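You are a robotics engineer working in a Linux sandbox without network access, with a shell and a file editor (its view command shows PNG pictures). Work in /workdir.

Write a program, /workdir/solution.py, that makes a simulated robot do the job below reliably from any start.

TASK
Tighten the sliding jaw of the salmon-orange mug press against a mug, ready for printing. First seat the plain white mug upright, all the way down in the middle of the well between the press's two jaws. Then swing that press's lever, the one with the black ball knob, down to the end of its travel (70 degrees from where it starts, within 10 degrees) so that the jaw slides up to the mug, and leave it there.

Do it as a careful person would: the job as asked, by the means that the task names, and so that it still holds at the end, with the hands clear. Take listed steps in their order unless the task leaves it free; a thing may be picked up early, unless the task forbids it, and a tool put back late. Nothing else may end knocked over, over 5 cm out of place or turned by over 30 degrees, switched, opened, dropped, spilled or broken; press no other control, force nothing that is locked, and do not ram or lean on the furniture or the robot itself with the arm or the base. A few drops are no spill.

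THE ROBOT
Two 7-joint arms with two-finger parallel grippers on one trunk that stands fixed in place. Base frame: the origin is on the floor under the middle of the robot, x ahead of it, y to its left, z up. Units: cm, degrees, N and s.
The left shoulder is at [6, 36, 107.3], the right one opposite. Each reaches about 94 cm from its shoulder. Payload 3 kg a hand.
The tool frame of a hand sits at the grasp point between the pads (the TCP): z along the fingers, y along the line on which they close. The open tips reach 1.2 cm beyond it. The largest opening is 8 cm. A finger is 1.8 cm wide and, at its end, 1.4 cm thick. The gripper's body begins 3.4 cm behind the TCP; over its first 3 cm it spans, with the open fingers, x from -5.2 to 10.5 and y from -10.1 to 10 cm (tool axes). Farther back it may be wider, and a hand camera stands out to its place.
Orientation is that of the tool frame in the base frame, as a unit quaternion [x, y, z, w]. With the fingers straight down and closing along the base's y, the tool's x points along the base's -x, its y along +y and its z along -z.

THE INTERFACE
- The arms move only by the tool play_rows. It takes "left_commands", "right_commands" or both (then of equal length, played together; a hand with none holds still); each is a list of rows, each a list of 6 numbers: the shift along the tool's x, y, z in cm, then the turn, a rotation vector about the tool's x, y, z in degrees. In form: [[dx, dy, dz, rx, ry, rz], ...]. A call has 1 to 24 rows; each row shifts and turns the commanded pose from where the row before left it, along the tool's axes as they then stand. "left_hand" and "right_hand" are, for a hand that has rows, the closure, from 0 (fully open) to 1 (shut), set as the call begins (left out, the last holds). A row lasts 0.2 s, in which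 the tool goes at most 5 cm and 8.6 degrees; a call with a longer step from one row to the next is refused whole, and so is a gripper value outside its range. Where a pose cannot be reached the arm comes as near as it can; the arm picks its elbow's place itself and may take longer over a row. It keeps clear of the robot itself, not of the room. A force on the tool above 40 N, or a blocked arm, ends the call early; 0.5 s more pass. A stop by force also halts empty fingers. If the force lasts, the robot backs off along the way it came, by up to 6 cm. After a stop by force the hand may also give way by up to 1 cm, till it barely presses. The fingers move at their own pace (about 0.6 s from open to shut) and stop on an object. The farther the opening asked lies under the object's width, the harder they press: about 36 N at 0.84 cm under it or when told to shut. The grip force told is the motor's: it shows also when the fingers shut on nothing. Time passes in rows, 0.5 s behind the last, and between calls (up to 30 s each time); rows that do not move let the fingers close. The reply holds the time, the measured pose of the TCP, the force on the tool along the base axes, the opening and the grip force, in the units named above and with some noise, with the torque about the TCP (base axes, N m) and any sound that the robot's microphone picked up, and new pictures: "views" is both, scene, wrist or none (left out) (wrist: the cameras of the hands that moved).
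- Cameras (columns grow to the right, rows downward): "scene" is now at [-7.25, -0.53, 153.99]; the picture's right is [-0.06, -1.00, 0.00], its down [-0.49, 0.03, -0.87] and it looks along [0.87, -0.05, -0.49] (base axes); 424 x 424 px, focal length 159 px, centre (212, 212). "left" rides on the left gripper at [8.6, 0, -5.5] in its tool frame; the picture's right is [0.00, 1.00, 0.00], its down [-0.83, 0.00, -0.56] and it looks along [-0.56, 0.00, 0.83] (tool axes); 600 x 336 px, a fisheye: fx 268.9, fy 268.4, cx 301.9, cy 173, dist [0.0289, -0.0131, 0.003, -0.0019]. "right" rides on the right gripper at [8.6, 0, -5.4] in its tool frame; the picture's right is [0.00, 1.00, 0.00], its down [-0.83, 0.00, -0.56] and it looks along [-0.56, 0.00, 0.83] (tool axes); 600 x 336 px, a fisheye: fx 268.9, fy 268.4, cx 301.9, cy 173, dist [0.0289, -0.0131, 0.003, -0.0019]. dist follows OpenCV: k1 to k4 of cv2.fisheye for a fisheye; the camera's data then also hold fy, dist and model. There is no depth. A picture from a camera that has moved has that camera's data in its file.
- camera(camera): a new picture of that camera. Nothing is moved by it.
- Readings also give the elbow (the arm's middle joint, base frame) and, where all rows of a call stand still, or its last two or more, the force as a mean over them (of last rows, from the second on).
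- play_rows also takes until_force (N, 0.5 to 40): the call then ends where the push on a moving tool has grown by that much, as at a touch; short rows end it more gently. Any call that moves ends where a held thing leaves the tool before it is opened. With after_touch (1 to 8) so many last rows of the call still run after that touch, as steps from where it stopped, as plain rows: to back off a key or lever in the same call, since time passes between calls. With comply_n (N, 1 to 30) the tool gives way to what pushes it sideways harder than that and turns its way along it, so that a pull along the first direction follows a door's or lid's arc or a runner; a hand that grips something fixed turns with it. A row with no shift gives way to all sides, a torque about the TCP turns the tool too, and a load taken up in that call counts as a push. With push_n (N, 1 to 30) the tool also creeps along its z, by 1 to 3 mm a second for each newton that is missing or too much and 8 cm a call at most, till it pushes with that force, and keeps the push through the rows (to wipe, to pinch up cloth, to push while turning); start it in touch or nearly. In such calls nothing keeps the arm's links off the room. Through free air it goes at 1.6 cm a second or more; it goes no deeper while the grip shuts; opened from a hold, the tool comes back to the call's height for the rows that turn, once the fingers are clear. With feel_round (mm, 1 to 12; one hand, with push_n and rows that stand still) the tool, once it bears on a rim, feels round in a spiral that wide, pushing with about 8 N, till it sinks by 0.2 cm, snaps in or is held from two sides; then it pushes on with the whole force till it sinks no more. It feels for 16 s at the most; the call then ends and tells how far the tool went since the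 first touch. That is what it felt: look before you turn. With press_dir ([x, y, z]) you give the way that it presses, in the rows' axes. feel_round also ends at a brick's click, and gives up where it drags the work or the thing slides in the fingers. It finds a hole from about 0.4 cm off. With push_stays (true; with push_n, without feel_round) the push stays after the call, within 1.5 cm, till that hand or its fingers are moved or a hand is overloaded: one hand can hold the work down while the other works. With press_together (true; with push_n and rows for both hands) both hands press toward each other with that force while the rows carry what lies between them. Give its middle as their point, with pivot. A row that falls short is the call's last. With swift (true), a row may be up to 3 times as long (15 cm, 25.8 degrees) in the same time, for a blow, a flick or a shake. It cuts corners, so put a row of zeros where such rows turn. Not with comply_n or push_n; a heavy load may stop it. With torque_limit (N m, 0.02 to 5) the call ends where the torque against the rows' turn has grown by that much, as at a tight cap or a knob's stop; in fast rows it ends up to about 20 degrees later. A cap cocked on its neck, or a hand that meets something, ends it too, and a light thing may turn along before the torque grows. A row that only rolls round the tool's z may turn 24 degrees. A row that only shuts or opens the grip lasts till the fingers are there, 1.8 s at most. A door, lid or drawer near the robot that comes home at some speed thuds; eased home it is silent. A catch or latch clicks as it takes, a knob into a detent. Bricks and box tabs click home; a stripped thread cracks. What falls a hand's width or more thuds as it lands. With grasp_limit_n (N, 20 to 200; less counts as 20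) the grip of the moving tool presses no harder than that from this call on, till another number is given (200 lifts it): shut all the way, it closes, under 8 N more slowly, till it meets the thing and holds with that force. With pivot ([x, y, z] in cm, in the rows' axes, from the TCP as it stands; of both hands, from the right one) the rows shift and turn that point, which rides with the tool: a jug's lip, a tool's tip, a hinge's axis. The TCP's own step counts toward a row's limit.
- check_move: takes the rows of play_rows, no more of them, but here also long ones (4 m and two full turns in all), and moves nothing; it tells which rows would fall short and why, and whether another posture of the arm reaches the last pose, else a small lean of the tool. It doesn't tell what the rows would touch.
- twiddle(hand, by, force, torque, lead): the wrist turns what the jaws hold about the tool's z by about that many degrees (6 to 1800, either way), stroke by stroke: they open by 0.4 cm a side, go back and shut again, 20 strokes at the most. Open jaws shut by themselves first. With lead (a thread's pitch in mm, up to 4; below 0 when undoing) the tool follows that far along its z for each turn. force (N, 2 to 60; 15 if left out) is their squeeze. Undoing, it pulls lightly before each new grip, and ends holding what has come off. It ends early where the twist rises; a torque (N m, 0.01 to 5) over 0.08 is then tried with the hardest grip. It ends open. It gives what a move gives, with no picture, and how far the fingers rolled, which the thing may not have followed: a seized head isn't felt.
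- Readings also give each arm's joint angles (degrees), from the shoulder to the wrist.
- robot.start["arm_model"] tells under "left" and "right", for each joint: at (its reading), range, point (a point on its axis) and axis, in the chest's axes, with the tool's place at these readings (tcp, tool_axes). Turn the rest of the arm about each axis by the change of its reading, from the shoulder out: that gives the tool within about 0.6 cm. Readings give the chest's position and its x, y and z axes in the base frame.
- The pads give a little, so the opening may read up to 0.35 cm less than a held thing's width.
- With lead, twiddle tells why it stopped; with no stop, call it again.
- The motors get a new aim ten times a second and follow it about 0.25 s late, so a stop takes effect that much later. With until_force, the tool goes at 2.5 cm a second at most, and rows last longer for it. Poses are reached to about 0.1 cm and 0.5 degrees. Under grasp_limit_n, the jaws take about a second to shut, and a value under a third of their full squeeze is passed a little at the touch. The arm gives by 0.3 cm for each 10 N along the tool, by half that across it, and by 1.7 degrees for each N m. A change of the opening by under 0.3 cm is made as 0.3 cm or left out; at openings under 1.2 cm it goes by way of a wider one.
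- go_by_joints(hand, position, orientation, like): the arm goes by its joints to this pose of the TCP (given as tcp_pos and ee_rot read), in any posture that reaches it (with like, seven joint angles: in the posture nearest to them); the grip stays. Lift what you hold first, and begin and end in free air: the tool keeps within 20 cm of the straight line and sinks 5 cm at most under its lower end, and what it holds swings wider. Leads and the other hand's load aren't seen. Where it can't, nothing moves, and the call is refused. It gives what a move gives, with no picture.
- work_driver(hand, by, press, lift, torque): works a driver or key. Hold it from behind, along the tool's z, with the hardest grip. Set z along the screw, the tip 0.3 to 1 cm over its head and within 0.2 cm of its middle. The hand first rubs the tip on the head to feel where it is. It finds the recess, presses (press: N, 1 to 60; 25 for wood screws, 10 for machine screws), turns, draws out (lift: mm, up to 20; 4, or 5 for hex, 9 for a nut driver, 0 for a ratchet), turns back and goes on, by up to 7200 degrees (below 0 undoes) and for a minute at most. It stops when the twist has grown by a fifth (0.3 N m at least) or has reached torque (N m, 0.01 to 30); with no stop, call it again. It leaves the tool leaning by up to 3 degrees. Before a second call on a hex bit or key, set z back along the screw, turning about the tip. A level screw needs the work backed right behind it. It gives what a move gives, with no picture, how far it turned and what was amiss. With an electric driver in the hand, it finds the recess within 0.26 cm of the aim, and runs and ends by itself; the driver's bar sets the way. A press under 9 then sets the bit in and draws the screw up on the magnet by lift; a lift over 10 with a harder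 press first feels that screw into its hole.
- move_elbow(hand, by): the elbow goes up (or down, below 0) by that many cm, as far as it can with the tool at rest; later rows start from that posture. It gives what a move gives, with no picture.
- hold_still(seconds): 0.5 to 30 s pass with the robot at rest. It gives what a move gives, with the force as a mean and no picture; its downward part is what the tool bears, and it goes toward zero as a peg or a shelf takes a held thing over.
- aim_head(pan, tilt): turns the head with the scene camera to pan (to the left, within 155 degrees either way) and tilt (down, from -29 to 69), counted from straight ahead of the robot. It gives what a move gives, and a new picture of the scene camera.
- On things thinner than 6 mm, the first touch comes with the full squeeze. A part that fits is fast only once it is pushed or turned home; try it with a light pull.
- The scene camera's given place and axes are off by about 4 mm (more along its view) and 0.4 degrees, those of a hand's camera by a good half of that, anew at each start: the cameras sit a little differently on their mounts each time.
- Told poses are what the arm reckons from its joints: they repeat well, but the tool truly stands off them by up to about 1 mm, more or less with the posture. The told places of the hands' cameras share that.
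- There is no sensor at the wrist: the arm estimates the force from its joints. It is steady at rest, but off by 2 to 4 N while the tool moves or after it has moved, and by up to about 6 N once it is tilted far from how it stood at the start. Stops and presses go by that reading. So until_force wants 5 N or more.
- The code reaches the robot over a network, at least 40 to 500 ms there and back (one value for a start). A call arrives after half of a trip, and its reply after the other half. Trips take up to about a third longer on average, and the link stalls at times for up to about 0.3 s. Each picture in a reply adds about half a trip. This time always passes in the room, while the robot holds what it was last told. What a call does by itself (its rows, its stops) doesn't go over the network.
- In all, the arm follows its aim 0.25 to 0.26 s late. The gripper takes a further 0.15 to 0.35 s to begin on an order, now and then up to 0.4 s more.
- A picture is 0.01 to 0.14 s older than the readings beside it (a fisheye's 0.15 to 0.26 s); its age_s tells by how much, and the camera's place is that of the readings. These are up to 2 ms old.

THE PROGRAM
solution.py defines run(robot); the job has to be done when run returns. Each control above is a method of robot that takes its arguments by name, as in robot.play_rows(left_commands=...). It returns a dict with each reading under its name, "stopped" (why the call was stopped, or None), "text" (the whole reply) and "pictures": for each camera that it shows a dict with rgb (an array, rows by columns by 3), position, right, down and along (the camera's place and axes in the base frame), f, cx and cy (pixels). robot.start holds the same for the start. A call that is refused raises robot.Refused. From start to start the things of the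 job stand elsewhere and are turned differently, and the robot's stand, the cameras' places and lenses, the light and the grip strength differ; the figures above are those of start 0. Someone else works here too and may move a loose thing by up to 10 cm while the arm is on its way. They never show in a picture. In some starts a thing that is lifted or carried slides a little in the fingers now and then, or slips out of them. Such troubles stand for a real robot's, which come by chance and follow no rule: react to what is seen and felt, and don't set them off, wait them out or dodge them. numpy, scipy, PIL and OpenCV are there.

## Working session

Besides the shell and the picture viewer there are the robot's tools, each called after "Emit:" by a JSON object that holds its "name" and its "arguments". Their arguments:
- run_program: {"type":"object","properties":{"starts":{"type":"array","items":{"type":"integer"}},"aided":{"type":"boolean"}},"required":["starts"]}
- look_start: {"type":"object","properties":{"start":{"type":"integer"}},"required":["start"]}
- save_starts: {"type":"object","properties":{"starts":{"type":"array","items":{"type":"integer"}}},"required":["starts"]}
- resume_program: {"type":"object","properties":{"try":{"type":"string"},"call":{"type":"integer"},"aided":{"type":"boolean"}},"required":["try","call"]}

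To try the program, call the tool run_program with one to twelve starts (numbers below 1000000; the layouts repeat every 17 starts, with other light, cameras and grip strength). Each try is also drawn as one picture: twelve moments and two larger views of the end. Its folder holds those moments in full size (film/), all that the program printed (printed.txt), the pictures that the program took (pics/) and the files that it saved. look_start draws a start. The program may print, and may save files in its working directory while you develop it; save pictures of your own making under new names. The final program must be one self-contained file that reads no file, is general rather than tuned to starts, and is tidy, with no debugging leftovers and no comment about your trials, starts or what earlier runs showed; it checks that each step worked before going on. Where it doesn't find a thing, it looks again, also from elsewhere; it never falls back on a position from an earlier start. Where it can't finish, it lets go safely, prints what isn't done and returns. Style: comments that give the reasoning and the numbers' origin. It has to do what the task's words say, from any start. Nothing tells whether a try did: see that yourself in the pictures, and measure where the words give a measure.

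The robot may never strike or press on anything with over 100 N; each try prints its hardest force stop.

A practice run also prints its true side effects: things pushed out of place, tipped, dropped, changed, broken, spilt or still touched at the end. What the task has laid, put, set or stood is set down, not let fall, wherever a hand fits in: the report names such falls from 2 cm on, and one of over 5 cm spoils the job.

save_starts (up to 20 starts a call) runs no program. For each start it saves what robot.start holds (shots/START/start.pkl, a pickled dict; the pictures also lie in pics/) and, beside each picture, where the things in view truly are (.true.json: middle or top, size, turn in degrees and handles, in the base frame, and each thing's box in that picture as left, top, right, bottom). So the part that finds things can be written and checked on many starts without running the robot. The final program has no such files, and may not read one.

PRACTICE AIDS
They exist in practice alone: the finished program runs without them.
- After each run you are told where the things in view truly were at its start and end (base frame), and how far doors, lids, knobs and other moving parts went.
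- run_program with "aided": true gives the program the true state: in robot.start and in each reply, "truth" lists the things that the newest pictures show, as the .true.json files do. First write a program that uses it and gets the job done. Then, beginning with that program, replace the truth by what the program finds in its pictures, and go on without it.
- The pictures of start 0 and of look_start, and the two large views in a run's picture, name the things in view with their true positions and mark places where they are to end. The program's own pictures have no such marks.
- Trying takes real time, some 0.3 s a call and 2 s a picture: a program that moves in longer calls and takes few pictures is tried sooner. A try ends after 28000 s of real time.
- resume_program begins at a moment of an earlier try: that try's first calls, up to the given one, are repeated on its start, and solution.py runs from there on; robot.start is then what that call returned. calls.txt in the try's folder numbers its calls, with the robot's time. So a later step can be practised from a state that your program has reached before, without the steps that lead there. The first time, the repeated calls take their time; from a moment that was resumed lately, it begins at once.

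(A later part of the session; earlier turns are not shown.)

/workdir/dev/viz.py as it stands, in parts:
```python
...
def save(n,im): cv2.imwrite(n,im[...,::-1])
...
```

Emit:
{"name": "run_program", "arguments": {"starts": [2,10], "aided": true}}

```text
start 2: the program ran to its end; ended at 343 s after 173 calls; force stops 1, the hardest at 42 N; side effects: none; picture: runs/016_start2/film.png
truly, at the start (base frame, cm): blank mug middle [27.0, -72.0, 92.7], turned 159.0 degrees; mug press well top [50.9, -52.3, 94.0], turned -135.0 degrees; mug press clamp lever middle [43.1, -60.1, 106.2], turned to 0.0 degrees (shut 0.0, open 70.0); mug press jaw middle [46.2, -57.1, 98.3], slid to 0.0 (shut -0.1, open 2.3); mug press start button middle [38.2, -52.4, 91.0], slid to -0.0 (shut 0.0, open 0.4)
truly, at the end (base frame, cm): blank mug middle [52.2, -53.6, 98.8], turned -50.0 degrees; mug press well top [50.9, -52.3, 94.0], turned -135.0 degrees; mug press clamp lever middle [37.2, -54.1, 101.2], turned to 61.2 degrees (shut 0.0, open 70.0); mug press jaw middle [47.5, -55.8, 98.3], slid to 1.79 (shut -0.1, open 2.3); mug press start button middle [38.2, -52.4, 91.0], slid to -0.0 (shut 0.0, open 0.4); mug press power switch middle [49.5, -39.6, 90.5], turned to -25.0 degrees (shut -25.0, open 25.0); bandana middle [70.0, -29.0, 88.0], its own corners [[70.0, -10.6, 88.0], [51.6, -29.0, 88.0], [70.0, -47.4, 88.0], [88.4, -29.0, 88.0]], 100% lying open
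truly, parts that move: mug press clamp lever turns from 0 (shut) to 70 (open) degrees: 0 at the start, 0 to 61.4 on the way, 61.2 at the end; mug press jaw slides from -1 (shut) to 23 (open) mm: 0 at the start, 0 to 18 on the way, 17.9 at the end; mug press start button slides from 0 (shut) to 4 (open) mm: -0 at the start, -0 to -0 on the way, -0 at the end; mug press power switch turns from -25 (shut) to 25 (open) degrees: -25 at the start, -25 to -25 on the way, -25 at the end; foil press lever turns from 0 (shut) to 80 (open) degrees: -0 at the start, -0 to -0 on the way, -0 at the end; foil press ram slides from -1 (shut) to 51 (open) mm: -0 at the start, -0 to -0 on the way, -0 at the end; foil press power switch turns from -25 (shut) to 25 (open) degrees: -25 at the start, -25 to -25 on the way, -25 at the end; foil press table slides from 0 (shut) to 100 (open) mm: 0 at the start, 0 to 0 on the way, 0 at the end
1.38 z88.0 h-65 t0
ATTEMPT 1
  hover c0.07 28.48 -5.47 h-56
Setback: the mug is no longer where it was
  6 search_mug c0.63 30.20 -1.22 h-66 |true 29.98 -1.38 z88.0 h-65 t0
ATTEMPT 2
Setback: stopped in row 7 (right hand): the force on the tool changed by as much as was asked; the commanded pose now lies on the row's line, as far along as the tool got
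  8 search_mug c0.64 30.19 -1.28 h-66 |true 30.05 -1.45 z88.0 h-65 t0
ATTEMPT 3
Setback: stopped in row 1 (right hand): the force on the tool changed by as much as was asked; the commanded pose now lies on the row's line, as far along as the tool got
  10 search_mug c0.63 30.24 -1.30 h-66 |true 30.05 -1.45 z88.0 h-65 t0
ATTEMPT 4
  hover c0.63 30.13 -1.59 h-65
  12 held_mug c0.43 s-0.06 w-0.5 gap0.42 |true 30.01 -1.51 z88.0 h-66 t0
Setback: stopped in row 7 (right hand): the force on the tool passed its limit at 42 N (the readings are from after the stop); the commanded pose is now the measured one
Setback: the mug slipped out of the fingers
  13 search_mug c0.64 30.19 -1.11 h-66 |true 29.98 -1.24 z88.0 h-65 t0
ATTEMPT 5
  hover c0.64 30.07 -1.40 h-65
  15 held_mug c0.41 s-0.17 w-1.1 gap0.46 |true 30.05 -1.31 z88.0 h-65 t0
  16 held_mug c0.65 s-0.02 w-0.0 gap0.46 |true 25.07 -10.15 z90.0 h94 t1
  17 held_mug c0.64 s-0.19 w-1.0 gap0.46 |true -1.95 -0.13 z104.8 h94 t0
  18 held_mug c0.66 s-0.20 w-0.9 gap0.46 |true -1.17 -0.06 z102.3 h94 t1
  19 held_mug c0.67 s-0.16 w-0.7 gap0.46 |true -1.10 -0.13 z102.3 h94 t1
  20 held_mug c0.63 s-0.24 w-1.2 gap0.46 |true -2.09 -0.13 z104.5 h94 t1
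  21 held_mug c0.66 s-0.22 w-0.8 gap0.46 |true -1.03 -0.06 z102.3 h94 t2
  22 held_mug c0.67 s-0.16 w-0.7 gap0.46 |true -1.10 -0.13 z102.3 h94 t1
Setback: the mug does not go down between the jaws
  23 search_mug c0.73 24.91 -9.95 h93 |true 24.72 -10.08 z88.0 h94 t0
ATTEMPT 6
  hover c0.72 24.97 -9.93 h93
  25 held_mug c0.63 s-0.05 w-0.4 gap0.61 |true 24.94 -10.01 z88.0 h90 t0
  26 held_mug c0.64 s-0.06 w-0.5 gap0.61 |true 25.07 -10.15 z90.4 h85 t1
  27 held_mug c0.64 s-0.24 w-1.3 gap0.61 |true 0.95 -0.06 z104.7 h85 t0
  28 seated_mug c0.23 [ 0.41  0.05 93.86] h86 |true 0.27 -0.20 z94.0 h86 t0
LEVER 1 0
Setback: the fingers did not close on the lever's ball
  29 lever c0.59 -0.3
LEVER 2 -0.343382225955744
Setback: injected
  30 lever c0.68 32.1
LEVER 3 32.0598765349971
  31 lever c0.60 61.1
  32 seated_mug c0.30 [-0.17  0.02 94.06] h84 |true -0.26 -0.13 z94.0 h85 t0
Done: the mug is seated and clamped, the lever down by 61 degrees.

start 10: the program ran to its end; ended at 177 s after 84 calls; force stops 0; side effects: none; picture: runs/016_start10/film.png
truly, at the start (base frame, cm): blank mug middle [67.2, 35.4, 92.7], turned 88.0 degrees; mug press well top [52.3, 50.9, 94.0], turned -45.0 degrees; mug press clamp lever middle [60.1, 43.1, 106.2], turned to 0.0 degrees (shut 0.0, open 70.0); mug press power switch middle [39.6, 49.5, 90.5], turned to -25.0 degrees (shut -25.0, open 25.0); mug press jaw middle [57.1, 46.2, 98.3], slid to 0.0 (shut -0.1, open 2.3); mug press start button middle [52.4, 38.2, 91.0], slid to -0.0 (shut 0.0, open 0.4)
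truly, at the end (base frame, cm): blank mug middle [72.3, 41.4, 91.2], turned 133.0 degrees; mug press well top [52.3, 50.9, 94.0], turned -45.0 degrees; mug press clamp lever middle [60.1, 43.1, 106.2], turned to 0.0 degrees (shut 0.0, open 70.0); mug press power switch middle [39.6, 49.5, 90.5], turned to -25.0 degrees (shut -25.0, open 25.0); mug press jaw middle [57.1, 46.2, 98.3], slid to 0.0 (shut -0.1, open 2.3); bandana middle [29.0, 70.0, 88.0], its own corners [[10.6, 70.0, 88.0], [29.0, 51.6, 88.0], [47.4, 70.0, 88.0], [29.0, 88.4, 88.0]], 100% lying open; mug press start button middle [52.4, 38.2, 91.0], slid to -0.0 (shut 0.0, open 0.4)
truly, parts that move: mug press clamp lever turns from 0 (shut) to 70 (open) degrees: 0 at the start, 0 to 0 on the way, 0 at the end; mug press power switch turns from -25 (shut) to 25 (open) degrees: -25 at the start, -25 to -25 on the way, -25 at the end; mug press jaw slides from -1 (shut) to 23 (open) mm: 0 at the start, 0 to 0 on the way, 0 at the end; mug press start button slides from 0 (shut) to 4 (open) mm: -0 at the start, -0 to -0 on the way, -0 at the end; foil press lever turns from 0 (shut) to 80 (open) degrees: -0 at the start, -0 to -0 on the way, -0 at the end; foil press ram slides from -1 (shut) to 51 (open) mm: -0 at the start, -0 to -0 on the way, -0 at the end; foil press power switch turns from -25 (shut) to 25 (open) degrees: -25 at the start, -25 to -25 on the way, -25 at the end; foil press table slides from 0 (shut) to 100 (open) mm: 0 at the start, 0 to 0 on the way, 0 at the end
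  press [52.32 50.9 ] -45.1 cam [-0.24  0.06  0.05] left
  4 search_mug c0.67 22.82 -1.74 h133 |true 22.75 -1.75 z88.0 h133 t0
ATTEMPT 1
  hover c0.10 23.29 -4.60 h129
Setback: the mug is no longer where it was
  6 search_mug c0.66 22.82 -1.73 h133 |true 22.75 -1.75 z88.0 h133 t0
  7 search_mug c0.69 22.78 -1.75 h133 |true 22.75 -1.75 z88.0 h133 t0
ATTEMPT 2
Setback: stopped in row 7 (left hand): the force on the tool changed by as much as was asked; the commanded pose now lies on the row's line, as far along as the tool got
  9 search_mug c0.68 22.79 -1.74 h133 |true 22.68 -1.68 z88.0 h133 t0
ATTEMPT 3
Setback: stopped in row 8 (left hand): the force on the tool changed by as much as was asked; the commanded pose now lies on the row's line, as far along as the tool got
  11 search_mug c0.67 22.78 -1.73 h133 |true 22.68 -1.68 z88.0 h133 t0
ATTEMPT 4
  hover c0.68 22.85 -1.69 h133
  13 held_mug c0.51 s-0.26 w-1.1 gap0.56 |true 22.91 -1.72 z88.0 h131 t0
Setback: the mug slipped out of the fingers
  14 search_mug c0.15 53.36 -14.45 h-10 |true 22.68 7.39 z84.6 h178 t90
  15 search_mug c0.19 53.38 -13.68 h-75 |true 22.68 7.39 z84.6 h178 t90
  16 search_mug c0.15 4.32 3.10 h142 |true 22.68 7.39 z84.6 h178 t90
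  17 search_mug c0.17 19.95 2.11 h136 |true 22.68 7.39 z84.6 h178 t90
  18 search_mug c0.10 23.54 6.15 h89 |true 22.68 7.39 z84.6 h178 t90
Not done: the mug is not seated and the lever is not swung (no mug is to be seen standing upright on the bench).
```

View /workdir/runs/016_start10/film.png

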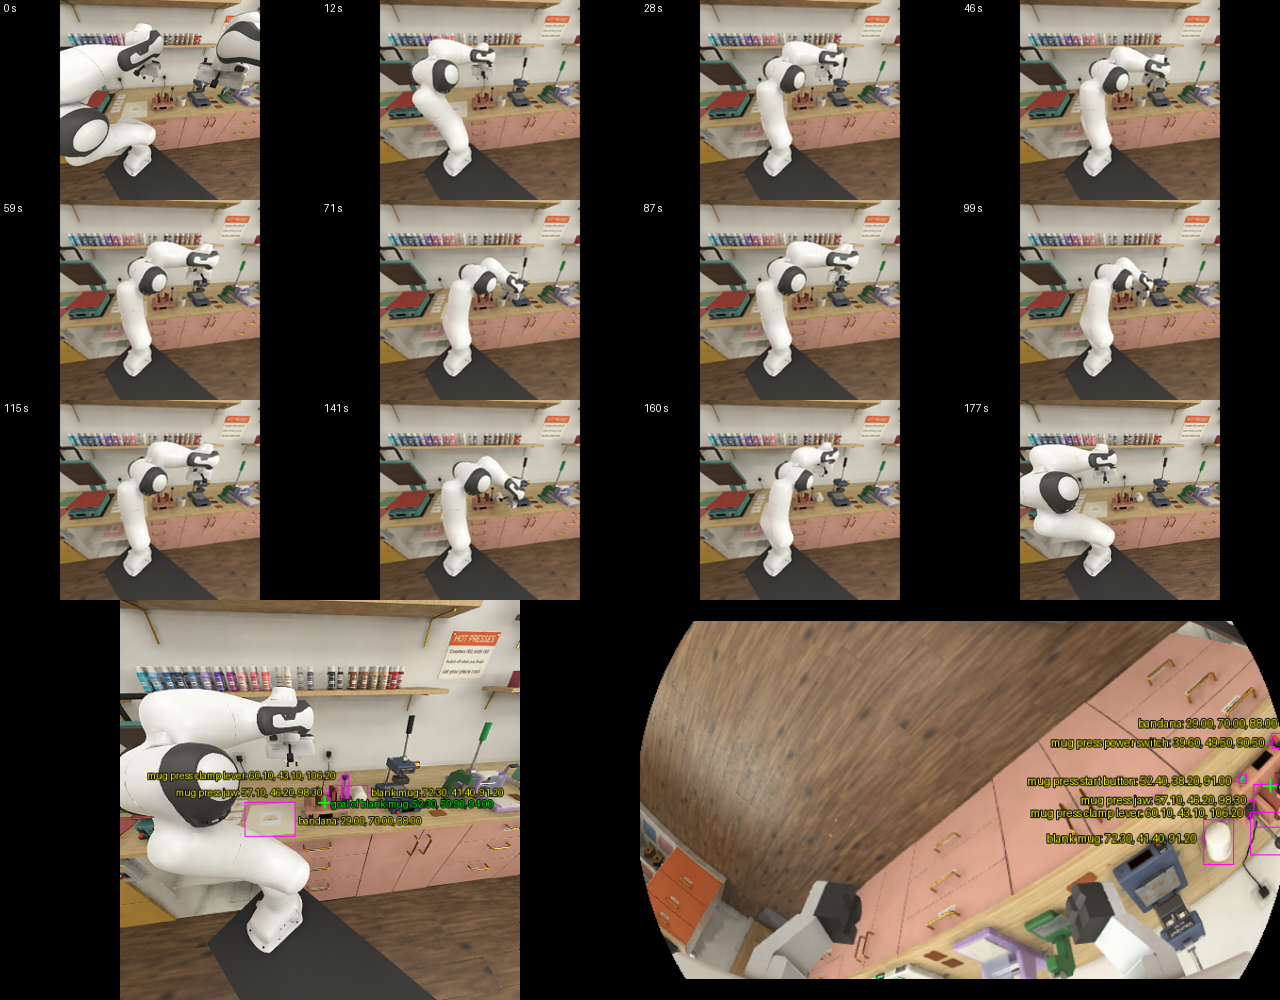

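```bash
cd /workdir && sed -n 48,72p runs/016_start10/calls.txt | cut -c1-220; ls runs/016_start10 runs/016_start10/film
```

```text
48 108.1 s play_rows
49 110.6 s play_rows
50 111.8 s hold_still
51 112.0 s camera
52 115.5 s play_rows
53 119.2 s play_rows
54 120.3 s hold_still
55 120.5 s camera
56 125.6 s play_rows
57 128.0 s play_rows
58 129.2 s hold_still
59 129.4 s camera
60 131.5 s play_rows
61 133.7 s play_rows
62 134.6 s play_rows
63 136.9 s play_rows
64 140.8 s play_rows
65 143.1 s play_rows
66 145.0 s play_rows
67 146.5 s play_rows
68 150.0 s play_rows
69 151.2 s hold_still
70 151.4 s camera
71 154.2 s play_rows
72 155.3 s hold_still
runs/016_start10:
calls.txt
film
film.png
log.pkl
pics
printed.txt
solution.py

runs/016_start10/film:
00_0s.png
01_12s.png
02_28s.png
03_46s.png
04_59s.png
05_71s.png
06_87s.png
07_99s.png
08_115s.png
09_141s.png
10_160s.png
11_177s.png
```

```bash
cd /workdir && cat dev/main.py dev/hook.py > solution.py
```

```text
(no output)
```

Emit:
{"name": "run_program", "arguments": {"starts": [68,71,72,76,80,82,83,84,86,87,90,91]}}

```text
start 68: the program ran to its end; ended at 111 s after 55 calls; force stops 0; side effects: none; picture: runs/017_start68/film.png
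truly, at the start (base frame, cm): blank mug middle [80.0, -38.4, 92.7], turned -20.0 degrees; mug press well top [78.0, -6.0, 94.0], turned -90.0 degrees; mug press clamp lever middle [78.0, -17.0, 106.2], turned to 0.0 degrees (shut 0.0, open 70.0); foil press lever middle [88.7, -52.0, 128.9], turned to -0.0 degrees (shut 0.0, open 80.0); foil press ram middle [83.0, -52.0, 102.9], slid to -0.0 (shut -0.1, open 5.1)
truly, at the end (base frame, cm): blank mug middle [79.9, -5.9, 98.8], turned -4.0 degrees; mug press well top [78.0, -6.0, 94.0], turned -90.0 degrees; mug press clamp lever middle [69.5, -17.0, 101.2], turned to 61.1 degrees (shut 0.0, open 70.0); mug press jaw middle [78.0, -10.9, 98.3], slid to 1.79 (shut -0.1, open 2.3); mug press start button middle [69.1, -15.0, 91.0], slid to -0.0 (shut 0.0, open 0.4); mug press power switch middle [68.0, 2.0, 90.5], turned to -25.0 degrees (shut -25.0, open 25.0)
truly, parts that move: mug press clamp lever turns from 0 (shut) to 70 (open) degrees: 0 at the start, 0 to 61.3 on the way, 61.1 at the end; foil press lever turns from 0 (shut) to 80 (open) degrees: -0 at the start, -0 to -0 on the way, -0 at the end; foil press ram slides from -1 (shut) to 51 (open) mm: -0 at the start, -0 to -0 on the way, -0 at the end; mug press jaw slides from -1 (shut) to 23 (open) mm: 0 at the start, 0 to 18 on the way, 17.9 at the end; mug press start button slides from 0 (shut) to 4 (open) mm: -0 at the start, -0 to -0 on the way, -0 at the end; mug press power switch turns from -25 (shut) to 25 (open) degrees: -25 at the start, -25 to -25 on the way, -25 at the end; foil press power switch turns from -25 (shut) to 25 (open) degrees: -25 at the start, -25 to -25 on the way, -25 at the end; foil press table slides from 0 (shut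) to 100 (open) mm: 0 at the start, 0 to 0 on the way, 0 at the end
  press [78.03 -5.86] -90.2 cam [-0.11  0.08  0.02] right
  4 search_mug c0.62 31.90 0.43 h70
  hover c0.63 32.06 0.31 h71
  6 held_mug c0.59 s0.07 w0.5 gap0.56
  7 held_mug c0.63 s0.01 w0.1 gap0.56
  8 held_mug c0.61 s-0.14 w-0.6 gap0.56
  9 seated_mug c0.19 [ 0.25 -0.09 93.95] h89
  10 lever c0.56 60.1
  11 seated_mug c0.25 [-0.11  0.05 94.07] h86
Done: the mug is seated and clamped, the lever down by 60 degrees.

start 71: the program ran to its end; ended at 155 s after 75 calls; force stops 0; side effects: none; picture: runs/017_start71/film.png
truly, at the start (base frame, cm): blank mug middle [79.4, -20.3, 92.7], turned -152.0 degrees; mug press well top [78.0, -1.0, 94.0], turned -90.0 degrees; mug press clamp lever middle [78.0, -12.0, 106.2], turned to 0.0 degrees (shut 0.0, open 70.0); foil press lever middle [88.7, -47.0, 128.9], turned to -0.0 degrees (shut 0.0, open 80.0); foil press power switch middle [67.5, -41.0, 90.3], turned to -25.0 degrees (shut -25.0, open 25.0); foil press ram middle [83.0, -47.0, 102.9], slid to -0.0 (shut -0.1, open 5.1); mug press power switch middle [68.0, 7.0, 90.5], turned to -25.0 degrees (shut -25.0, open 25.0)
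truly, at the end (base frame, cm): blank mug middle [79.9, -1.0, 98.8], turned -5.0 degrees; mug press well top [78.0, -1.0, 94.0], turned -90.0 degrees; mug press clamp lever middle [69.5, -12.0, 101.2], turned to 61.1 degrees (shut 0.0, open 70.0); mug press jaw middle [78.0, -5.9, 98.3], slid to 1.79 (shut -0.1, open 2.3); mug press start button middle [69.1, -10.0, 91.0], slid to -0.0 (shut 0.0, open 0.4); mug press power switch middle [68.0, 7.0, 90.5], turned to -25.0 degrees (shut -25.0, open 25.0)
truly, parts that move: mug press clamp lever turns from 0 (shut) to 70 (open) degrees: 0 at the start, 0 to 61.6 on the way, 61.1 at the end; foil press lever turns from 0 (shut) to 80 (open) degrees: -0 at the start, -0 to -0 on the way, -0 at the end; foil press power switch turns from -25 (shut) to 25 (open) degrees: -25 at the start, -25 to -25 on the way, -25 at the end; foil press ram slides from -1 (shut) to 51 (open) mm: -0 at the start, -0 to -0 on the way, -0 at the end; mug press power switch turns from -25 (shut) to 25 (open) degrees: -25 at the start, -25 to -25 on the way, -25 at the end; mug press jaw slides from -1 (shut) to 23 (open) mm: 0 at the start, 0 to 18 on the way, 17.9 at the end; mug press start button slides from 0 (shut) to 4 (open) mm: -0 at the start, -0 to -0 on the way, -0 at the end; foil press table slides from 0 (shut) to 100 (open) mm: 0 at the start, 0 to 0 on the way, 0 at the end
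  press [78.1  -0.96] -90.0 cam [-0.48  0.07  0.46] right
  4 search_mug c0.68 18.43 2.99 h-62
  hover c0.75 18.19 2.94 h-62
  6 held_mug c0.42 s-0.25 w-2.3 gap0.61
  7 held_mug c0.55 s-0.02 w-0.2 gap0.61
  8 search_mug c0.73 25.15 -9.86 h-86
  hover c0.58 25.01 -10.02 h-87
  10 held_mug c0.57 s0.13 w-0.1 gap0.46
  11 held_mug c0.67 s0.08 w-0.3 gap0.46
  12 held_mug c0.62 s-0.06 w-0.6 gap0.46
  13 seated_mug c0.21 [ 0.12 -0.03 93.89] h87
  14 lever c0.63 61.1
  15 seated_mug c0.24 [-0.14  0.01 93.98] h85
Done: the mug is seated and clamped, the lever down by 61 degrees.

start 72: the program ran to its end; ended at 265 s after 133 calls; force stops 0; side effects: none; picture: runs/017_start72/film.png
truly, at the start (base frame, cm): blank mug middle [77.2, -21.8, 92.7], turned -70.0 degrees; mug press well top [73.0, 4.0, 94.0], turned -90.0 degrees; mug press clamp lever middle [73.0, -7.0, 106.2], turned to 0.0 degrees (shut 0.0, open 70.0)
truly, at the end (base frame, cm): blank mug middle [74.9, 4.3, 98.8], turned 3.0 degrees; mug press well top [73.0, 4.0, 94.0], turned -90.0 degrees; mug press clamp lever middle [64.5, -7.0, 101.2], turned to 61.1 degrees (shut 0.0, open 70.0); mug press jaw middle [73.0, -0.9, 98.3], slid to 1.79 (shut -0.1, open 2.3); mug press start button middle [64.1, -5.0, 91.0], slid to -0.0 (shut 0.0, open 0.4); mug press power switch middle [63.0, 12.0, 90.5], turned to -25.0 degrees (shut -25.0, open 25.0)
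truly, parts that move: mug press clamp lever turns from 0 (shut) to 70 (open) degrees: 0 at the start, 0 to 61.4 on the way, 61.1 at the end; mug press jaw slides from -1 (shut) to 23 (open) mm: 0 at the start, 0 to 18 on the way, 17.9 at the end; mug press start button slides from 0 (shut) to 4 (open) mm: -0 at the start, -0 to -0 on the way, -0 at the end; mug press power switch turns from -25 (shut) to 25 (open) degrees: -25 at the start, -25 to -25 on the way, -25 at the end; foil press lever turns from 0 (shut) to 80 (open) degrees: -0 at the start, -0 to -0 on the way, -0 at the end; foil press ram slides from -1 (shut) to 51 (open) mm: -0 at the start, -0 to -0 on the way, -0 at the end; foil press power switch turns from -25 (shut) to 25 (open) degrees: -25 at the start, -25 to -25 on the way, -25 at the end; foil press table slides from 0 (shut) to 100 (open) mm: 0 at the start, 0 to 0 on the way, 0 at the end
  press [73.1   3.96] -90.1 cam [-0.18  0.16  0.42] right
  4 search_mug c0.69 24.15 3.73 h19
  hover c0.65 23.88 3.58 h20
  6 held_mug c0.47 s-0.24 w-1.1 gap0.59
  7 held_mug c0.52 s-0.25 w-1.3 gap0.59
  8 search_mug c0.68 25.16 -9.76 h0
  hover c0.62 25.21 -10.07 h-1
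  10 held_mug c0.40 s-0.15 w-0.4 gap0.59
  11 held_mug c0.67 s0.92 w0.5 gap0.42
  12 search_mug c0.71 25.02 -9.92 h96
  hover c0.68 25.08 -10.01 h97
  14 held_mug c0.63 s-0.10 w0.3 gap0.55
  15 held_mug c0.68 s1.40 w0.4 gap0.50
  16 search_mug c0.71 25.03 -9.83 h92
  hover c0.66 25.07 -9.90 h91
  18 held_mug c0.65 s-0.07 w0.2 gap0.55
  19 held_mug c0.67 s1.52 w1.8 gap0.48
  20 search_mug c0.71 24.83 -10.15 h92
  hover c0.68 24.90 -10.17 h93
  22 held_mug c0.64 s-0.14 w-0.1 gap0.59
  23 held_mug c0.67 s-0.13 w-0.2 gap0.59
  24 held_mug c0.62 s0.10 w-2.2 gap0.48
  25 seated_mug c0.21 [ 0.35  0.07 94.01] h94
  26 lever c0.59 60.5
  27 seated_mug c0.25 [-0.18 -0.02 94.12] h93
Done: the mug is seated and clamped, the lever down by 61 degrees.

start 76: the program ran to its end; ended at 119 s after 54 calls; force stops 0; side effects: none; picture: runs/017_start76/film.png
truly, at the start (base frame, cm): blank mug middle [19.4, -71.7, 92.7], turned 103.0 degrees; mug press well top [43.8, -52.3, 94.0], turned -135.0 degrees; mug press clamp lever middle [36.1, -60.1, 106.2], turned to 0.0 degrees (shut 0.0, open 70.0); mug press jaw middle [39.1, -57.1, 98.3], slid to 0.0 (shut -0.1, open 2.3); mug press power switch middle [42.4, -39.6, 90.5], turned to -25.0 degrees (shut -25.0, open 25.0); mug press start button middle [31.2, -52.4, 91.0], slid to -0.0 (shut 0.0, open 0.4)
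truly, at the end (base frame, cm): blank mug middle [42.7, -50.8, 98.8], turned 133.0 degrees; mug press well top [43.8, -52.3, 94.0], turned -135.0 degrees; mug press clamp lever middle [30.1, -54.1, 101.2], turned to 61.1 degrees (shut 0.0, open 70.0); mug press jaw middle [40.4, -55.8, 98.3], slid to 1.79 (shut -0.1, open 2.3); mug press start button middle [31.2, -52.4, 91.0], slid to -0.0 (shut 0.0, open 0.4); mug press power switch middle [42.4, -39.6, 90.5], turned to -25.0 degrees (shut -25.0, open 25.0); bandana middle [62.9, -29.0, 88.0], its own corners [[62.9, -10.6, 88.0], [44.5, -29.0, 88.0], [62.9, -47.4, 88.0], [81.3, -29.0, 88.0]], 100% lying open
truly, parts that move: mug press clamp lever turns from 0 (shut) to 70 (open) degrees: 0 at the start, 0 to 61.4 on the way, 61.1 at the end; mug press jaw slides from -1 (shut) to 23 (open) mm: 0 at the start, 0 to 18 on the way, 17.9 at the end; mug press power switch turns from -25 (shut) to 25 (open) degrees: -25 at the start, -25 to -25 on the way, -25 at the end; mug press start button slides from 0 (shut) to 4 (open) mm: -0 at the start, -0 to -0 on the way, -0 at the end; foil press ram slides from -1 (shut) to 51 (open) mm: -0 at the start, -0 to -0 on the way, -0 at the end; foil press power switch turns from -25 (shut) to 25 (open) degrees: -25 at the start, -25 to -25 on the way, -25 at the end; foil press table slides from 0 (shut) to 100 (open) mm: 0 at the start, 0 to 0 on the way, 0 at the end; foil press lever turns from 0 (shut) to 80 (open) degrees: -0 at the start, -0 to -0 on the way, -0 at the end
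  press [ 43.73 -52.35] -135.3 cam [ 0.35 -0.09  0.02] right
  4 search_mug c0.67 31.97 -1.87 h-122
  hover c0.62 31.88 -1.97 h-121
  6 held_mug c0.48 s0.04 w-0.3 gap0.52
  7 held_mug c0.51 s0.07 w-0.3 gap0.49
  8 held_mug c0.61 s-0.06 w-0.9 gap0.49
  9 seated_mug c0.23 [ 0.44  0.17 93.87] h-94
  10 lever c0.54 60.7
  11 seated_mug c0.30 [-0.11 -0.   94.04] h-92
Done: the mug is seated and clamped, the lever down by 61 degrees.

start 80: the program ran to its end; ended at 111 s after 55 calls; force stops 0; side effects: none; picture: runs/017_start80/film.png
truly, at the start (base frame, cm): blank mug middle [73.4, -29.7, 92.7], turned 95.0 degrees; mug press well top [78.0, -6.0, 94.0], turned -90.0 degrees; mug press clamp lever middle [78.0, -17.0, 106.2], turned to 0.0 degrees (shut 0.0, open 70.0)
truly, at the end (base frame, cm): blank mug middle [79.9, -5.9, 98.8], turned -5.0 degrees; mug press well top [78.0, -6.0, 94.0], turned -90.0 degrees; mug press clamp lever middle [69.6, -17.0, 101.2], turned to 61.1 degrees (shut 0.0, open 70.0); mug press jaw middle [78.0, -10.9, 98.3], slid to 1.79 (shut -0.1, open 2.3); mug press start button middle [69.1, -15.0, 91.0], slid to -0.0 (shut 0.0, open 0.4); mug press power switch middle [68.0, 2.0, 90.5], turned to -25.0 degrees (shut -25.0, open 25.0)
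truly, parts that move: mug press clamp lever turns from 0 (shut) to 70 (open) degrees: 0 at the start, 0 to 61.4 on the way, 61.1 at the end; mug press jaw slides from -1 (shut) to 23 (open) mm: 0 at the start, 0 to 18 on the way, 17.9 at the end; mug press start button slides from 0 (shut) to 4 (open) mm: -0 at the start, -0 to -0 on the way, -0 at the end; mug press power switch turns from -25 (shut) to 25 (open) degrees: -25 at the start, -25 to -25 on the way, -25 at the end; foil press lever turns from 0 (shut) to 80 (open) degrees: -0 at the start, -0 to -0 on the way, -0 at the end; foil press ram slides from -1 (shut) to 51 (open) mm: -0 at the start, -0 to -0 on the way, -0 at the end; foil press power switch turns from -25 (shut) to 25 (open) degrees: -25 at the start, -25 to -25 on the way, -25 at the end; foil press table slides from 0 (shut) to 100 (open) mm: 0 at the start, 0 to 0 on the way, 0 at the end
  press [78.   -6.13] -90.2 cam [-0.35 -0.2  -0.22] right
  4 search_mug c0.69 25.64 -4.29 h-174
  hover c0.70 25.53 -4.22 h-174
  6 held_mug c0.72 s0.07 w0.3 gap0.52
  7 held_mug c0.62 s0.04 w0.3 gap0.52
  8 held_mug c0.59 s-0.19 w-0.8 gap0.52
  9 seated_mug c0.20 [ 0.39  0.09 93.85] h87
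  10 lever c0.58 60.8
  11 seated_mug c0.25 [-0.15  0.05 93.99] h85
Done: the mug is seated and clamped, the lever down by 61 degrees.

start 82: the program ran to its end; ended at 165 s after 75 calls; force stops 0; side effects: none; picture: runs/017_start82/film.png
truly, at the start (base frame, cm): blank mug middle [74.6, 38.6, 92.7], turned 138.0 degrees; mug press well top [52.3, 58.0, 94.0], turned -45.0 degrees; mug press clamp lever middle [60.1, 50.2, 106.2], turned to 0.0 degrees (shut 0.0, open 70.0); mug press jaw middle [57.1, 53.3, 98.3], slid to 0.0 (shut -0.1, open 2.3); mug press start button middle [52.4, 45.3, 91.0], slid to -0.0 (shut 0.0, open 0.4); mug press power switch middle [39.6, 56.5, 90.5], turned to -25.0 degrees (shut -25.0, open 25.0)
truly, at the end (base frame, cm): blank mug middle [51.0, 56.7, 98.8], turned -131.0 degrees; mug press well top [52.3, 58.0, 94.0], turned -45.0 degrees; mug press clamp lever middle [54.1, 44.2, 101.2], turned to 61.1 degrees (shut 0.0, open 70.0); mug press jaw middle [55.8, 54.5, 98.3], slid to 1.79 (shut -0.1, open 2.3); mug press start button middle [52.4, 45.3, 91.0], slid to -0.0 (shut 0.0, open 0.4); mug press power switch middle [39.6, 56.5, 90.5], turned to -25.0 degrees (shut -25.0, open 25.0); bandana middle [29.0, 77.1, 88.0], its own corners [[10.6, 77.1, 88.0], [29.0, 58.7, 88.0], [47.4, 77.1, 88.0], [29.0, 95.5, 88.0]], 100% lying open
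truly, parts that move: mug press clamp lever turns from 0 (shut) to 70 (open) degrees: 0 at the start, 0 to 61.5 on the way, 61.1 at the end; mug press jaw slides from -1 (shut) to 23 (open) mm: 0 at the start, 0 to 18 on the way, 17.9 at the end; mug press start button slides from 0 (shut) to 4 (open) mm: -0 at the start, -0 to -0 on the way, -0 at the end; mug press power switch turns from -25 (shut) to 25 (open) degrees: -25 at the start, -25 to -25 on the way, -25 at the end; foil press lever turns from 0 (shut) to 80 (open) degrees: -0 at the start, -0 to -0 on the way, -0 at the end; foil press ram slides from -1 (shut) to 51 (open) mm: -0 at the start, -0 to -0 on the way, -0 at the end; foil press power switch turns from -25 (shut) to 25 (open) degrees: -25 at the start, -25 to -25 on the way, -25 at the end; foil press table slides from 0 (shut) to 100 (open) mm: 0 at the start, 0 to 0 on the way, 0 at the end
  press [52.35 57.93] -45.3 cam [-0.14 -0.22  0.01] left
  4 search_mug c0.66 31.44 2.29 h-176
  hover c0.64 31.47 2.13 h-176
  6 held_mug c0.46 s-0.04 w0.0 gap0.59
  7 held_mug c0.46 s-0.05 w-0.3 gap0.59
  8 search_mug c0.71 25.09 -10.02 h-179
  hover c0.54 25.02 -10.26 h-179
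  10 held_mug c0.34 s-0.25 w-1.2 gap0.58
  11 held_mug c0.51 s-0.03 w-0.1 gap0.58
  12 held_mug c0.63 s-0.06 w-0.3 gap0.58
  13 seated_mug c0.23 [ 0.42  0.18 93.95] h-88
  14 lever c0.53 60.9
  15 seated_mug c0.31 [-0.1  -0.   94.04] h-85
Done: the mug is seated and clamped, the lever down by 61 degrees.

start 83: the program ran to its end; ended at 122 s after 56 calls; force stops 0; side effects: none; picture: runs/017_start83/film.png
truly, at the start (base frame, cm): blank mug middle [76.2, -25.9, 92.7], turned 104.0 degrees; mug press well top [73.0, -1.0, 94.0], turned -90.0 degrees; mug press clamp lever middle [73.0, -12.0, 106.2], turned to 0.0 degrees (shut 0.0, open 70.0); foil press lever middle [83.7, -47.0, 128.9], turned to -0.0 degrees (shut 0.0, open 80.0); foil press ram middle [78.0, -47.0, 102.9], slid to -0.0 (shut -0.1, open 5.1); mug press jaw middle [73.0, -7.7, 98.3], slid to 0.0 (shut -0.1, open 2.3); mug press power switch middle [63.0, 7.0, 90.5], turned to -25.0 degrees (shut -25.0, open 25.0)
truly, at the end (base frame, cm): blank mug middle [74.9, -1.1, 98.7], turned -9.0 degrees; mug press well top [73.0, -1.0, 94.0], turned -90.0 degrees; mug press clamp lever middle [64.5, -12.0, 101.1], turned to 61.8 degrees (shut 0.0, open 70.0); mug press jaw middle [73.0, -5.9, 98.3], slid to 1.81 (shut -0.1, open 2.3); mug press start button middle [64.1, -10.0, 91.0], slid to -0.0 (shut 0.0, open 0.4); mug press power switch middle [63.0, 7.0, 90.5], turned to -25.0 degrees (shut -25.0, open 25.0); bandana middle [70.0, 29.0, 88.0], its own corners [[57.0, 42.0, 88.0], [57.0, 16.0, 88.0], [83.0, 16.0, 88.0], [83.0, 42.0, 88.0]], 100% lying open
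truly, parts that move: mug press clamp lever turns from 0 (shut) to 70 (open) degrees: 0 at the start, 0 to 62.2 on the way, 61.8 at the end; foil press lever turns from 0 (shut) to 80 (open) degrees: -0 at the start, -0 to -0 on the way, -0 at the end; foil press ram slides from -1 (shut) to 51 (open) mm: -0 at the start, -0 to -0 on the way, -0 at the end; mug press jaw slides from -1 (shut) to 23 (open) mm: 0 at the start, 0 to 18.2 on the way, 18.1 at the end; mug press power switch turns from -25 (shut) to 25 (open) degrees: -25 at the start, -25 to -25 on the way, -25 at the end; mug press start button slides from 0 (shut) to 4 (open) mm: -0 at the start, -0 to -0 on the way, -0 at the end; foil press power switch turns from -25 (shut) to 25 (open) degrees: -25 at the start, -25 to -25 on the way, -25 at the end; foil press table slides from 0 (shut) to 100 (open) mm: 0 at the start, 0 to 0 on the way, 0 at the end
  press [73.09 -1.02] -90.4 cam [-0.05  0.34  0.13] right
  4 search_mug c0.73 26.78 3.89 h-165
  hover c0.70 26.54 3.88 h-166
  6 held_mug c0.60 s-0.03 w-0.3 gap0.58
  7 held_mug c0.65 s-0.05 w-0.2 gap0.58
  8 held_mug c0.64 s-0.28 w-1.6 gap0.58
  9 seated_mug c0.21 [ 0.29 -0.07 93.88] h83
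  10 lever c0.60 61.4
  11 seated_mug c0.26 [-0.18  0.06 93.98] h80
Done: the mug is seated and clamped, the lever down by 61 degrees.

start 84: the program ran to its end; ended at 132 s after 57 calls; force stops 0; side effects: none; picture: runs/017_start84/film.png
truly, at the start (base frame, cm): blank mug middle [35.0, -62.3, 92.7], turned -77.0 degrees; mug press well top [50.9, -52.3, 94.0], turned -135.0 degrees; mug press clamp lever middle [43.1, -60.1, 106.2], turned to 0.0 degrees (shut 0.0, open 70.0); mug press jaw middle [46.2, -57.1, 98.3], slid to 0.0 (shut -0.1, open 2.3); mug press start button middle [38.2, -52.4, 91.0], slid to -0.0 (shut 0.0, open 0.4); foil press lever middle [26.0, -92.4, 128.9], turned to -0.0 degrees (shut 0.0, open 80.0); mug press power switch middle [49.5, -39.6, 90.5], turned to -25.0 degrees (shut -25.0, open 25.0)
truly, at the end (base frame, cm): blank mug middle [52.2, -53.7, 98.7], turned -54.0 degrees; mug press well top [50.9, -52.3, 94.0], turned -135.0 degrees; mug press clamp lever middle [37.1, -54.1, 101.1], turned to 61.8 degrees (shut 0.0, open 70.0); mug press jaw middle [47.5, -55.8, 98.3], slid to 1.81 (shut -0.1, open 2.3); mug press start button middle [38.2, -52.4, 91.0], slid to -0.0 (shut 0.0, open 0.4); mug press power switch middle [49.5, -39.6, 90.5], turned to -25.0 degrees (shut -25.0, open 25.0); bandana middle [70.0, -29.0, 88.0], its own corners [[70.0, -10.6, 88.0], [51.6, -29.0, 88.0], [70.0, -47.4, 88.0], [88.4, -29.0, 88.0]], 100% lying open
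truly, parts that move: mug press clamp lever turns from 0 (shut) to 70 (open) degrees: 0 at the start, 0 to 62.1 on the way, 61.8 at the end; mug press jaw slides from -1 (shut) to 23 (open) mm: 0 at the start, 0 to 18.2 on the way, 18.1 at the end; mug press start button slides from 0 (shut) to 4 (open) mm: -0 at the start, -0 to -0 on the way, -0 at the end; foil press lever turns from 0 (shut) to 80 (open) degrees: -0 at the start, -0 to -0 on the way, -0 at the end; mug press power switch turns from -25 (shut) to 25 (open) degrees: -25 at the start, -25 to -25 on the way, -25 at the end; foil press ram slides from -1 (shut) to 51 (open) mm: -0 at the start, -0 to -0 on the way, -0 at the end; foil press power switch turns from -25 (shut) to 25 (open) degrees: -25 at the start, -25 to -25 on the way, -25 at the end; foil press table slides from 0 (shut) to 100 (open) mm: 0 at the start, 0 to 0 on the way, 0 at the end
  press [ 51.02 -52.27] -135.3 cam [-0.58  0.03  0.26] right
  4 search_mug c0.64 17.39 -5.65 h57
  5 search_mug c0.64 17.42 -5.64 h57
  hover c0.61 17.51 -5.76 h58
  7 held_mug c0.40 s0.01 w-0.2 gap0.58
  8 held_mug c0.66 s-0.02 w-0.2 gap0.58
  9 held_mug c0.62 s-0.21 w-1.2 gap0.58
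  10 seated_mug c0.22 [ 0.2   0.04 93.93] h82
  11 lever c0.56 61.5
  12 seated_mug c0.31 [-0.12  0.06 94.02] h81
Done: the mug is seated and clamped, the lever down by 61 degrees.

start 86: the program ran to its end; ended at 138 s after 56 calls; force stops 0; side effects: none; picture: runs/017_start86/film.png
truly, at the start (base frame, cm): blank mug middle [70.7, -29.4, 92.7], turned -133.0 degrees; mug press well top [68.0, -1.0, 94.0], turned -90.0 degrees; mug press clamp lever middle [68.0, -12.0, 106.2], turned to 0.0 degrees (shut 0.0, open 70.0); foil press lever middle [78.7, -47.0, 128.9], turned to -0.0 degrees (shut 0.0, open 80.0); foil press ram middle [73.0, -47.0, 102.9], slid to -0.0 (shut -0.1, open 5.1); foil press power switch middle [57.5, -41.0, 90.3], turned to -25.0 degrees (shut -25.0, open 25.0); foil press table middle [71.9, -47.0, 94.2], slid to 0.0 (shut 0.0, open 10.0)
truly, at the end (base frame, cm): blank mug middle [69.9, -0.6, 98.8], turned 5.0 degrees; mug press well top [68.0, -1.0, 94.0], turned -90.0 degrees; mug press clamp lever middle [59.5, -12.0, 101.2], turned to 61.1 degrees (shut 0.0, open 70.0); mug press jaw middle [68.0, -5.9, 98.3], slid to 1.79 (shut -0.1, open 2.3); mug press start button middle [59.1, -10.0, 91.0], slid to -0.0 (shut 0.0, open 0.4); mug press power switch middle [58.0, 7.0, 90.5], turned to -25.0 degrees (shut -25.0, open 25.0); bandana middle [65.0, 29.0, 88.0], its own corners [[52.0, 42.0, 88.0], [52.0, 16.0, 88.0], [78.0, 16.0, 88.0], [78.0, 42.0, 88.0]], 100% lying open
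truly, parts that move: mug press clamp lever turns from 0 (shut) to 70 (open) degrees: 0 at the start, 0 to 61.4 on the way, 61.1 at the end; foil press lever turns from 0 (shut) to 80 (open) degrees: -0 at the start, -0 to -0 on the way, -0 at the end; foil press ram slides from -1 (shut) to 51 (open) mm: -0 at the start, -0 to -0 on the way, -0 at the end; foil press power switch turns from -25 (shut) to 25 (open) degrees: -25 at the start, -25 to -25 on the way, -25 at the end; foil press table slides from 0 (shut) to 100 (open) mm: 0 at the start, 0 to 0 on the way, 0 at the end; mug press jaw slides from -1 (shut) to 23 (open) mm: 0 at the start, 0 to 18 on the way, 17.9 at the end; mug press start button slides from 0 (shut) to 4 (open) mm: -0 at the start, -0 to -0 on the way, -0 at the end; mug press power switch turns from -25 (shut) to 25 (open) degrees: -25 at the start, -25 to -25 on the way, -25 at the end
  press [68.02 -0.72] -90.0 cam [-0.26 -0.06 -0.14] right
  4 search_mug c0.72 27.17 4.09 h-43
  hover c0.61 27.34 4.18 h-43
  6 held_mug c0.59 s0.01 w-0.9 gap0.46
  7 held_mug c0.68 s0.13 w-0.2 gap0.46
  8 held_mug c0.64 s0.40 w-0.4 gap0.43
  9 seated_mug c0.22 [ 0.31  0.08 93.8 ] h96
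  10 lever c0.57 60.7
  11 seated_mug c0.30 [-0.14  0.14 93.89] h94
Done: the mug is seated and clamped, the lever down by 61 degrees.

start 87: the program ran to its end; ended at 132 s after 56 calls; force stops 0; side effects: none; picture: runs/017_start87/film.png
truly, at the start (base frame, cm): blank mug middle [27.0, -72.0, 92.7], turned 159.0 degrees; mug press well top [50.9, -52.3, 94.0], turned -135.0 degrees; mug press clamp lever middle [43.1, -60.1, 106.2], turned to 0.0 degrees (shut 0.0, open 70.0); mug press jaw middle [46.2, -57.1, 98.3], slid to 0.0 (shut -0.1, open 2.3); mug press start button middle [38.2, -52.4, 91.0], slid to -0.0 (shut 0.0, open 0.4); mug press power switch middle [49.5, -39.6, 90.5], turned to -25.0 degrees (shut -25.0, open 25.0)
truly, at the end (base frame, cm): blank mug middle [52.4, -53.5, 98.8], turned -43.0 degrees; mug press well top [50.9, -52.3, 94.0], turned -135.0 degrees; mug press clamp lever middle [37.1, -54.1, 101.2], turned to 61.1 degrees (shut 0.0, open 70.0); mug press jaw middle [47.4, -55.8, 98.3], slid to 1.79 (shut -0.1, open 2.3); mug press start button middle [38.2, -52.4, 91.0], slid to -0.0 (shut 0.0, open 0.4); mug press power switch middle [49.5, -39.6, 90.5], turned to -25.0 degrees (shut -25.0, open 25.0); bandana middle [70.0, -29.0, 88.0], its own corners [[70.0, -10.6, 88.0], [51.6, -29.0, 88.0], [70.0, -47.4, 88.0], [88.4, -29.0, 88.0]], 100% lying open
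truly, parts that move: mug press clamp lever turns from 0 (shut) to 70 (open) degrees: 0 at the start, 0 to 61.4 on the way, 61.1 at the end; mug press jaw slides from -1 (shut) to 23 (open) mm: 0 at the start, 0 to 18 on the way, 17.9 at the end; mug press start button slides from 0 (shut) to 4 (open) mm: -0 at the start, -0 to -0 on the way, -0 at the end; mug press power switch turns from -25 (shut) to 25 (open) degrees: -25 at the start, -25 to -25 on the way, -25 at the end; foil press lever turns from 0 (shut) to 80 (open) degrees: -0 at the start, -0 to -0 on the way, -0 at the end; foil press ram slides from -1 (shut) to 51 (open) mm: -0 at the start, -0 to -0 on the way, -0 at the end; foil press power switch turns from -25 (shut) to 25 (open) degrees: -25 at the start, -25 to -25 on the way, -25 at the end; foil press table slides from 0 (shut) to 100 (open) mm: 0 at the start, 0 to 0 on the way, 0 at the end
  press [ 50.94 -52.3 ] -135.0 cam [-0.45  0.29  0.69] right
  4 search_mug c0.61 30.21 -1.19 h-66
  hover c0.64 30.13 -1.44 h-65
  6 held_mug c0.47 s-0.25 w-1.4 gap0.42
  7 held_mug c0.60 s-0.08 w-0.1 gap0.42
  8 held_mug c0.62 s-0.21 w-0.9 gap0.42
  9 seated_mug c0.19 [ 0.4   0.07 93.82] h93
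  10 lever c0.60 60.5
  11 seated_mug c0.29 [-0.12  0.12 93.93] h91
Done: the mug is seated and clamped, the lever down by 60 degrees.

start 90: the program ran to its end; ended at 144 s after 73 calls; force stops 0; side effects: none; picture: runs/017_start90/film.png
truly, at the start (base frame, cm): blank mug middle [37.8, -73.7, 92.7], turned 16.0 degrees; mug press well top [58.0, -52.3, 94.0], turned -135.0 degrees; mug press clamp lever middle [50.2, -60.1, 106.2], turned to 0.0 degrees (shut 0.0, open 70.0); mug press jaw middle [53.2, -57.1, 98.3], slid to 0.0 (shut -0.1, open 2.3); mug press start button middle [45.3, -52.4, 91.0], slid to -0.0 (shut 0.0, open 0.4); foil press lever middle [33.0, -92.4, 128.9], turned to -0.0 degrees (shut 0.0, open 80.0)
truly, at the end (base frame, cm): blank mug middle [59.3, -53.7, 98.8], turned -51.0 degrees; mug press well top [58.0, -52.3, 94.0], turned -135.0 degrees; mug press clamp lever middle [44.2, -54.1, 101.1], turned to 61.3 degrees (shut 0.0, open 70.0); mug press jaw middle [54.5, -55.8, 98.3], slid to 1.8 (shut -0.1, open 2.3); mug press start button middle [45.3, -52.4, 91.0], slid to -0.0 (shut 0.0, open 0.4); mug press power switch middle [56.5, -39.6, 90.5], turned to -25.0 degrees (shut -25.0, open 25.0); bandana middle [77.1, -29.0, 88.0], its own corners [[77.1, -10.6, 88.0], [58.7, -29.0, 88.0], [77.1, -47.4, 88.0], [95.5, -29.0, 88.0]], 100% lying open
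truly, parts that move: mug press clamp lever turns from 0 (shut) to 70 (open) degrees: 0 at the start, 0 to 61.6 on the way, 61.3 at the end; mug press jaw slides from -1 (shut) to 23 (open) mm: 0 at the start, 0 to 18 on the way, 18 at the end; mug press start button slides from 0 (shut) to 4 (open) mm: -0 at the start, -0 to -0 on the way, -0 at the end; foil press lever turns from 0 (shut) to 80 (open) degrees: -0 at the start, -0 to -0 on the way, -0 at the end; mug press power switch turns from -25 (shut) to 25 (open) degrees: -25 at the start, -25 to -25 on the way, -25 at the end; foil press ram slides from -1 (shut) to 51 (open) mm: -0 at the start, -0 to -0 on the way, -0 at the end; foil press power switch turns from -25 (shut) to 25 (open) degrees: -25 at the start, -25 to -25 on the way, -25 at the end; foil press table slides from 0 (shut) to 100 (open) mm: 0 at the start, 0 to 0 on the way, 0 at the end
  press [ 58.13 -52.16] -135.0 cam [ 0.07  0.19 -0.03] right
  4 search_mug c0.61 31.17 0.17 h152
  hover c0.67 31.28 0.01 h151
  6 held_mug c0.50 s-0.09 w-0.7 gap0.51
  7 held_mug c0.54 s1.06 w-6.7 gap0.53
  8 search_mug c0.66 25.68 -9.98 h150
  hover c0.71 25.63 -9.98 h149
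  10 held_mug c0.61 s0.02 w-0.1 gap0.57
  11 held_mug c0.62 s0.07 w0.1 gap0.57
  12 held_mug c0.60 s-0.09 w-0.7 gap0.57
  13 seated_mug c0.21 [ 0.23 -0.11 93.99] h87
  14 lever c0.56 60.7
  15 seated_mug c0.31 [-0.12  0.05 94.1 ] h83
Done: the mug is seated and clamped, the lever down by 61 degrees.

start 91: the program ran to its end; ended at 175 s after 76 calls; force stops 0; side effects: none; picture: runs/017_start91/film.png
truly, at the start (base frame, cm): blank mug middle [61.9, -30.1, 92.7], turned -125.0 degrees; mug press well top [68.0, -1.0, 94.0], turned -90.0 degrees; mug press clamp lever middle [68.0, -12.0, 106.2], turned to 0.0 degrees (shut 0.0, open 70.0); foil press lever middle [78.7, -47.0, 128.9], turned to -0.0 degrees (shut 0.0, open 80.0); foil press ram middle [73.0, -47.0, 102.9], slid to -0.0 (shut -0.1, open 5.1); mug press power switch middle [58.0, 7.0, 90.5], turned to -25.0 degrees (shut -25.0, open 25.0)
truly, at the end (base frame, cm): blank mug middle [69.9, -1.0, 98.8], turned -6.0 degrees; mug press well top [68.0, -1.0, 94.0], turned -90.0 degrees; mug press clamp lever middle [59.5, -12.0, 101.1], turned to 61.3 degrees (shut 0.0, open 70.0); mug press jaw middle [68.0, -5.9, 98.3], slid to 1.8 (shut -0.1, open 2.3); mug press start button middle [59.1, -10.0, 91.0], slid to -0.0 (shut 0.0, open 0.4); mug press power switch middle [58.0, 7.0, 90.5], turned to -25.0 degrees (shut -25.0, open 25.0); bandana middle [65.0, 29.0, 88.0], its own corners [[52.0, 42.0, 88.0], [52.0, 16.0, 88.0], [78.0, 16.0, 88.0], [78.0, 42.0, 88.0]], 100% lying open
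truly, parts that move: mug press clamp lever turns from 0 (shut) to 70 (open) degrees: 0 at the start, 0 to 61.6 on the way, 61.3 at the end; foil press lever turns from 0 (shut) to 80 (open) degrees: -0 at the start, -0 to -0 on the way, -0 at the end; foil press ram slides from -1 (shut) to 51 (open) mm: -0 at the start, -0 to -0 on the way, -0 at the end; mug press power switch turns from -25 (shut) to 25 (open) degrees: -25 at the start, -25 to -25 on the way, -25 at the end; mug press jaw slides from -1 (shut) to 23 (open) mm: 0 at the start, 0 to 18 on the way, 18 at the end; mug press start button slides from 0 (shut) to 4 (open) mm: -0 at the start, -0 to -0 on the way, -0 at the end; foil press power switch turns from -25 (shut) to 25 (open) degrees: -25 at the start, -25 to -25 on the way, -25 at the end; foil press table slides from 0 (shut) to 100 (open) mm: 0 at the start, 0 to 0 on the way, 0 at the end
  press [67.86 -0.91] -89.8 cam [-0.    0.1  -0.24] right
  4 search_mug c0.69 27.68 -4.98 h-35
  hover c0.69 27.44 -5.03 h-34
  6 held_mug c0.55 s-0.13 w-0.2 gap0.50
  7 held_mug c0.54 s-0.14 w-0.2 gap0.50
  8 search_mug c0.69 25.06 -9.91 h-29
  hover c0.58 25.06 -10.26 h-30
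  10 held_mug c0.37 s-0.23 w-0.8 gap0.58
  11 held_mug c0.62 s-0.03 w-0.2 gap0.58
  12 held_mug c0.59 s-0.25 w-1.3 gap0.58
  13 seated_mug c0.23 [ 0.39  0.02 93.83] h87
  14 lever c0.59 60.9
  15 seated_mug c0.30 [-0.11  0.14 93.97] h83
Done: the mug is seated and clamped, the lever down by 61 degrees.
```

```bash
cd /workdir && cat > t18.py <<'EOF'
import pickle,glob
from dev.main import *
from PIL import Image
ims=[]
for r,ks in (('017_start82',(10,11)),('017_start91',(10,11)),('017_start72',(10,6))):
    L=pickle.load(open(f'runs/{r}/log.pkl','rb'))
    ims.append(np.hstack([L[k-1]['pic']['rgb'] for k in ks]))
Image.fromarray(np.vstack(ims)).save('pics/held_cmp.png')
EOF
python t18.py
```

```text
(no output)
```

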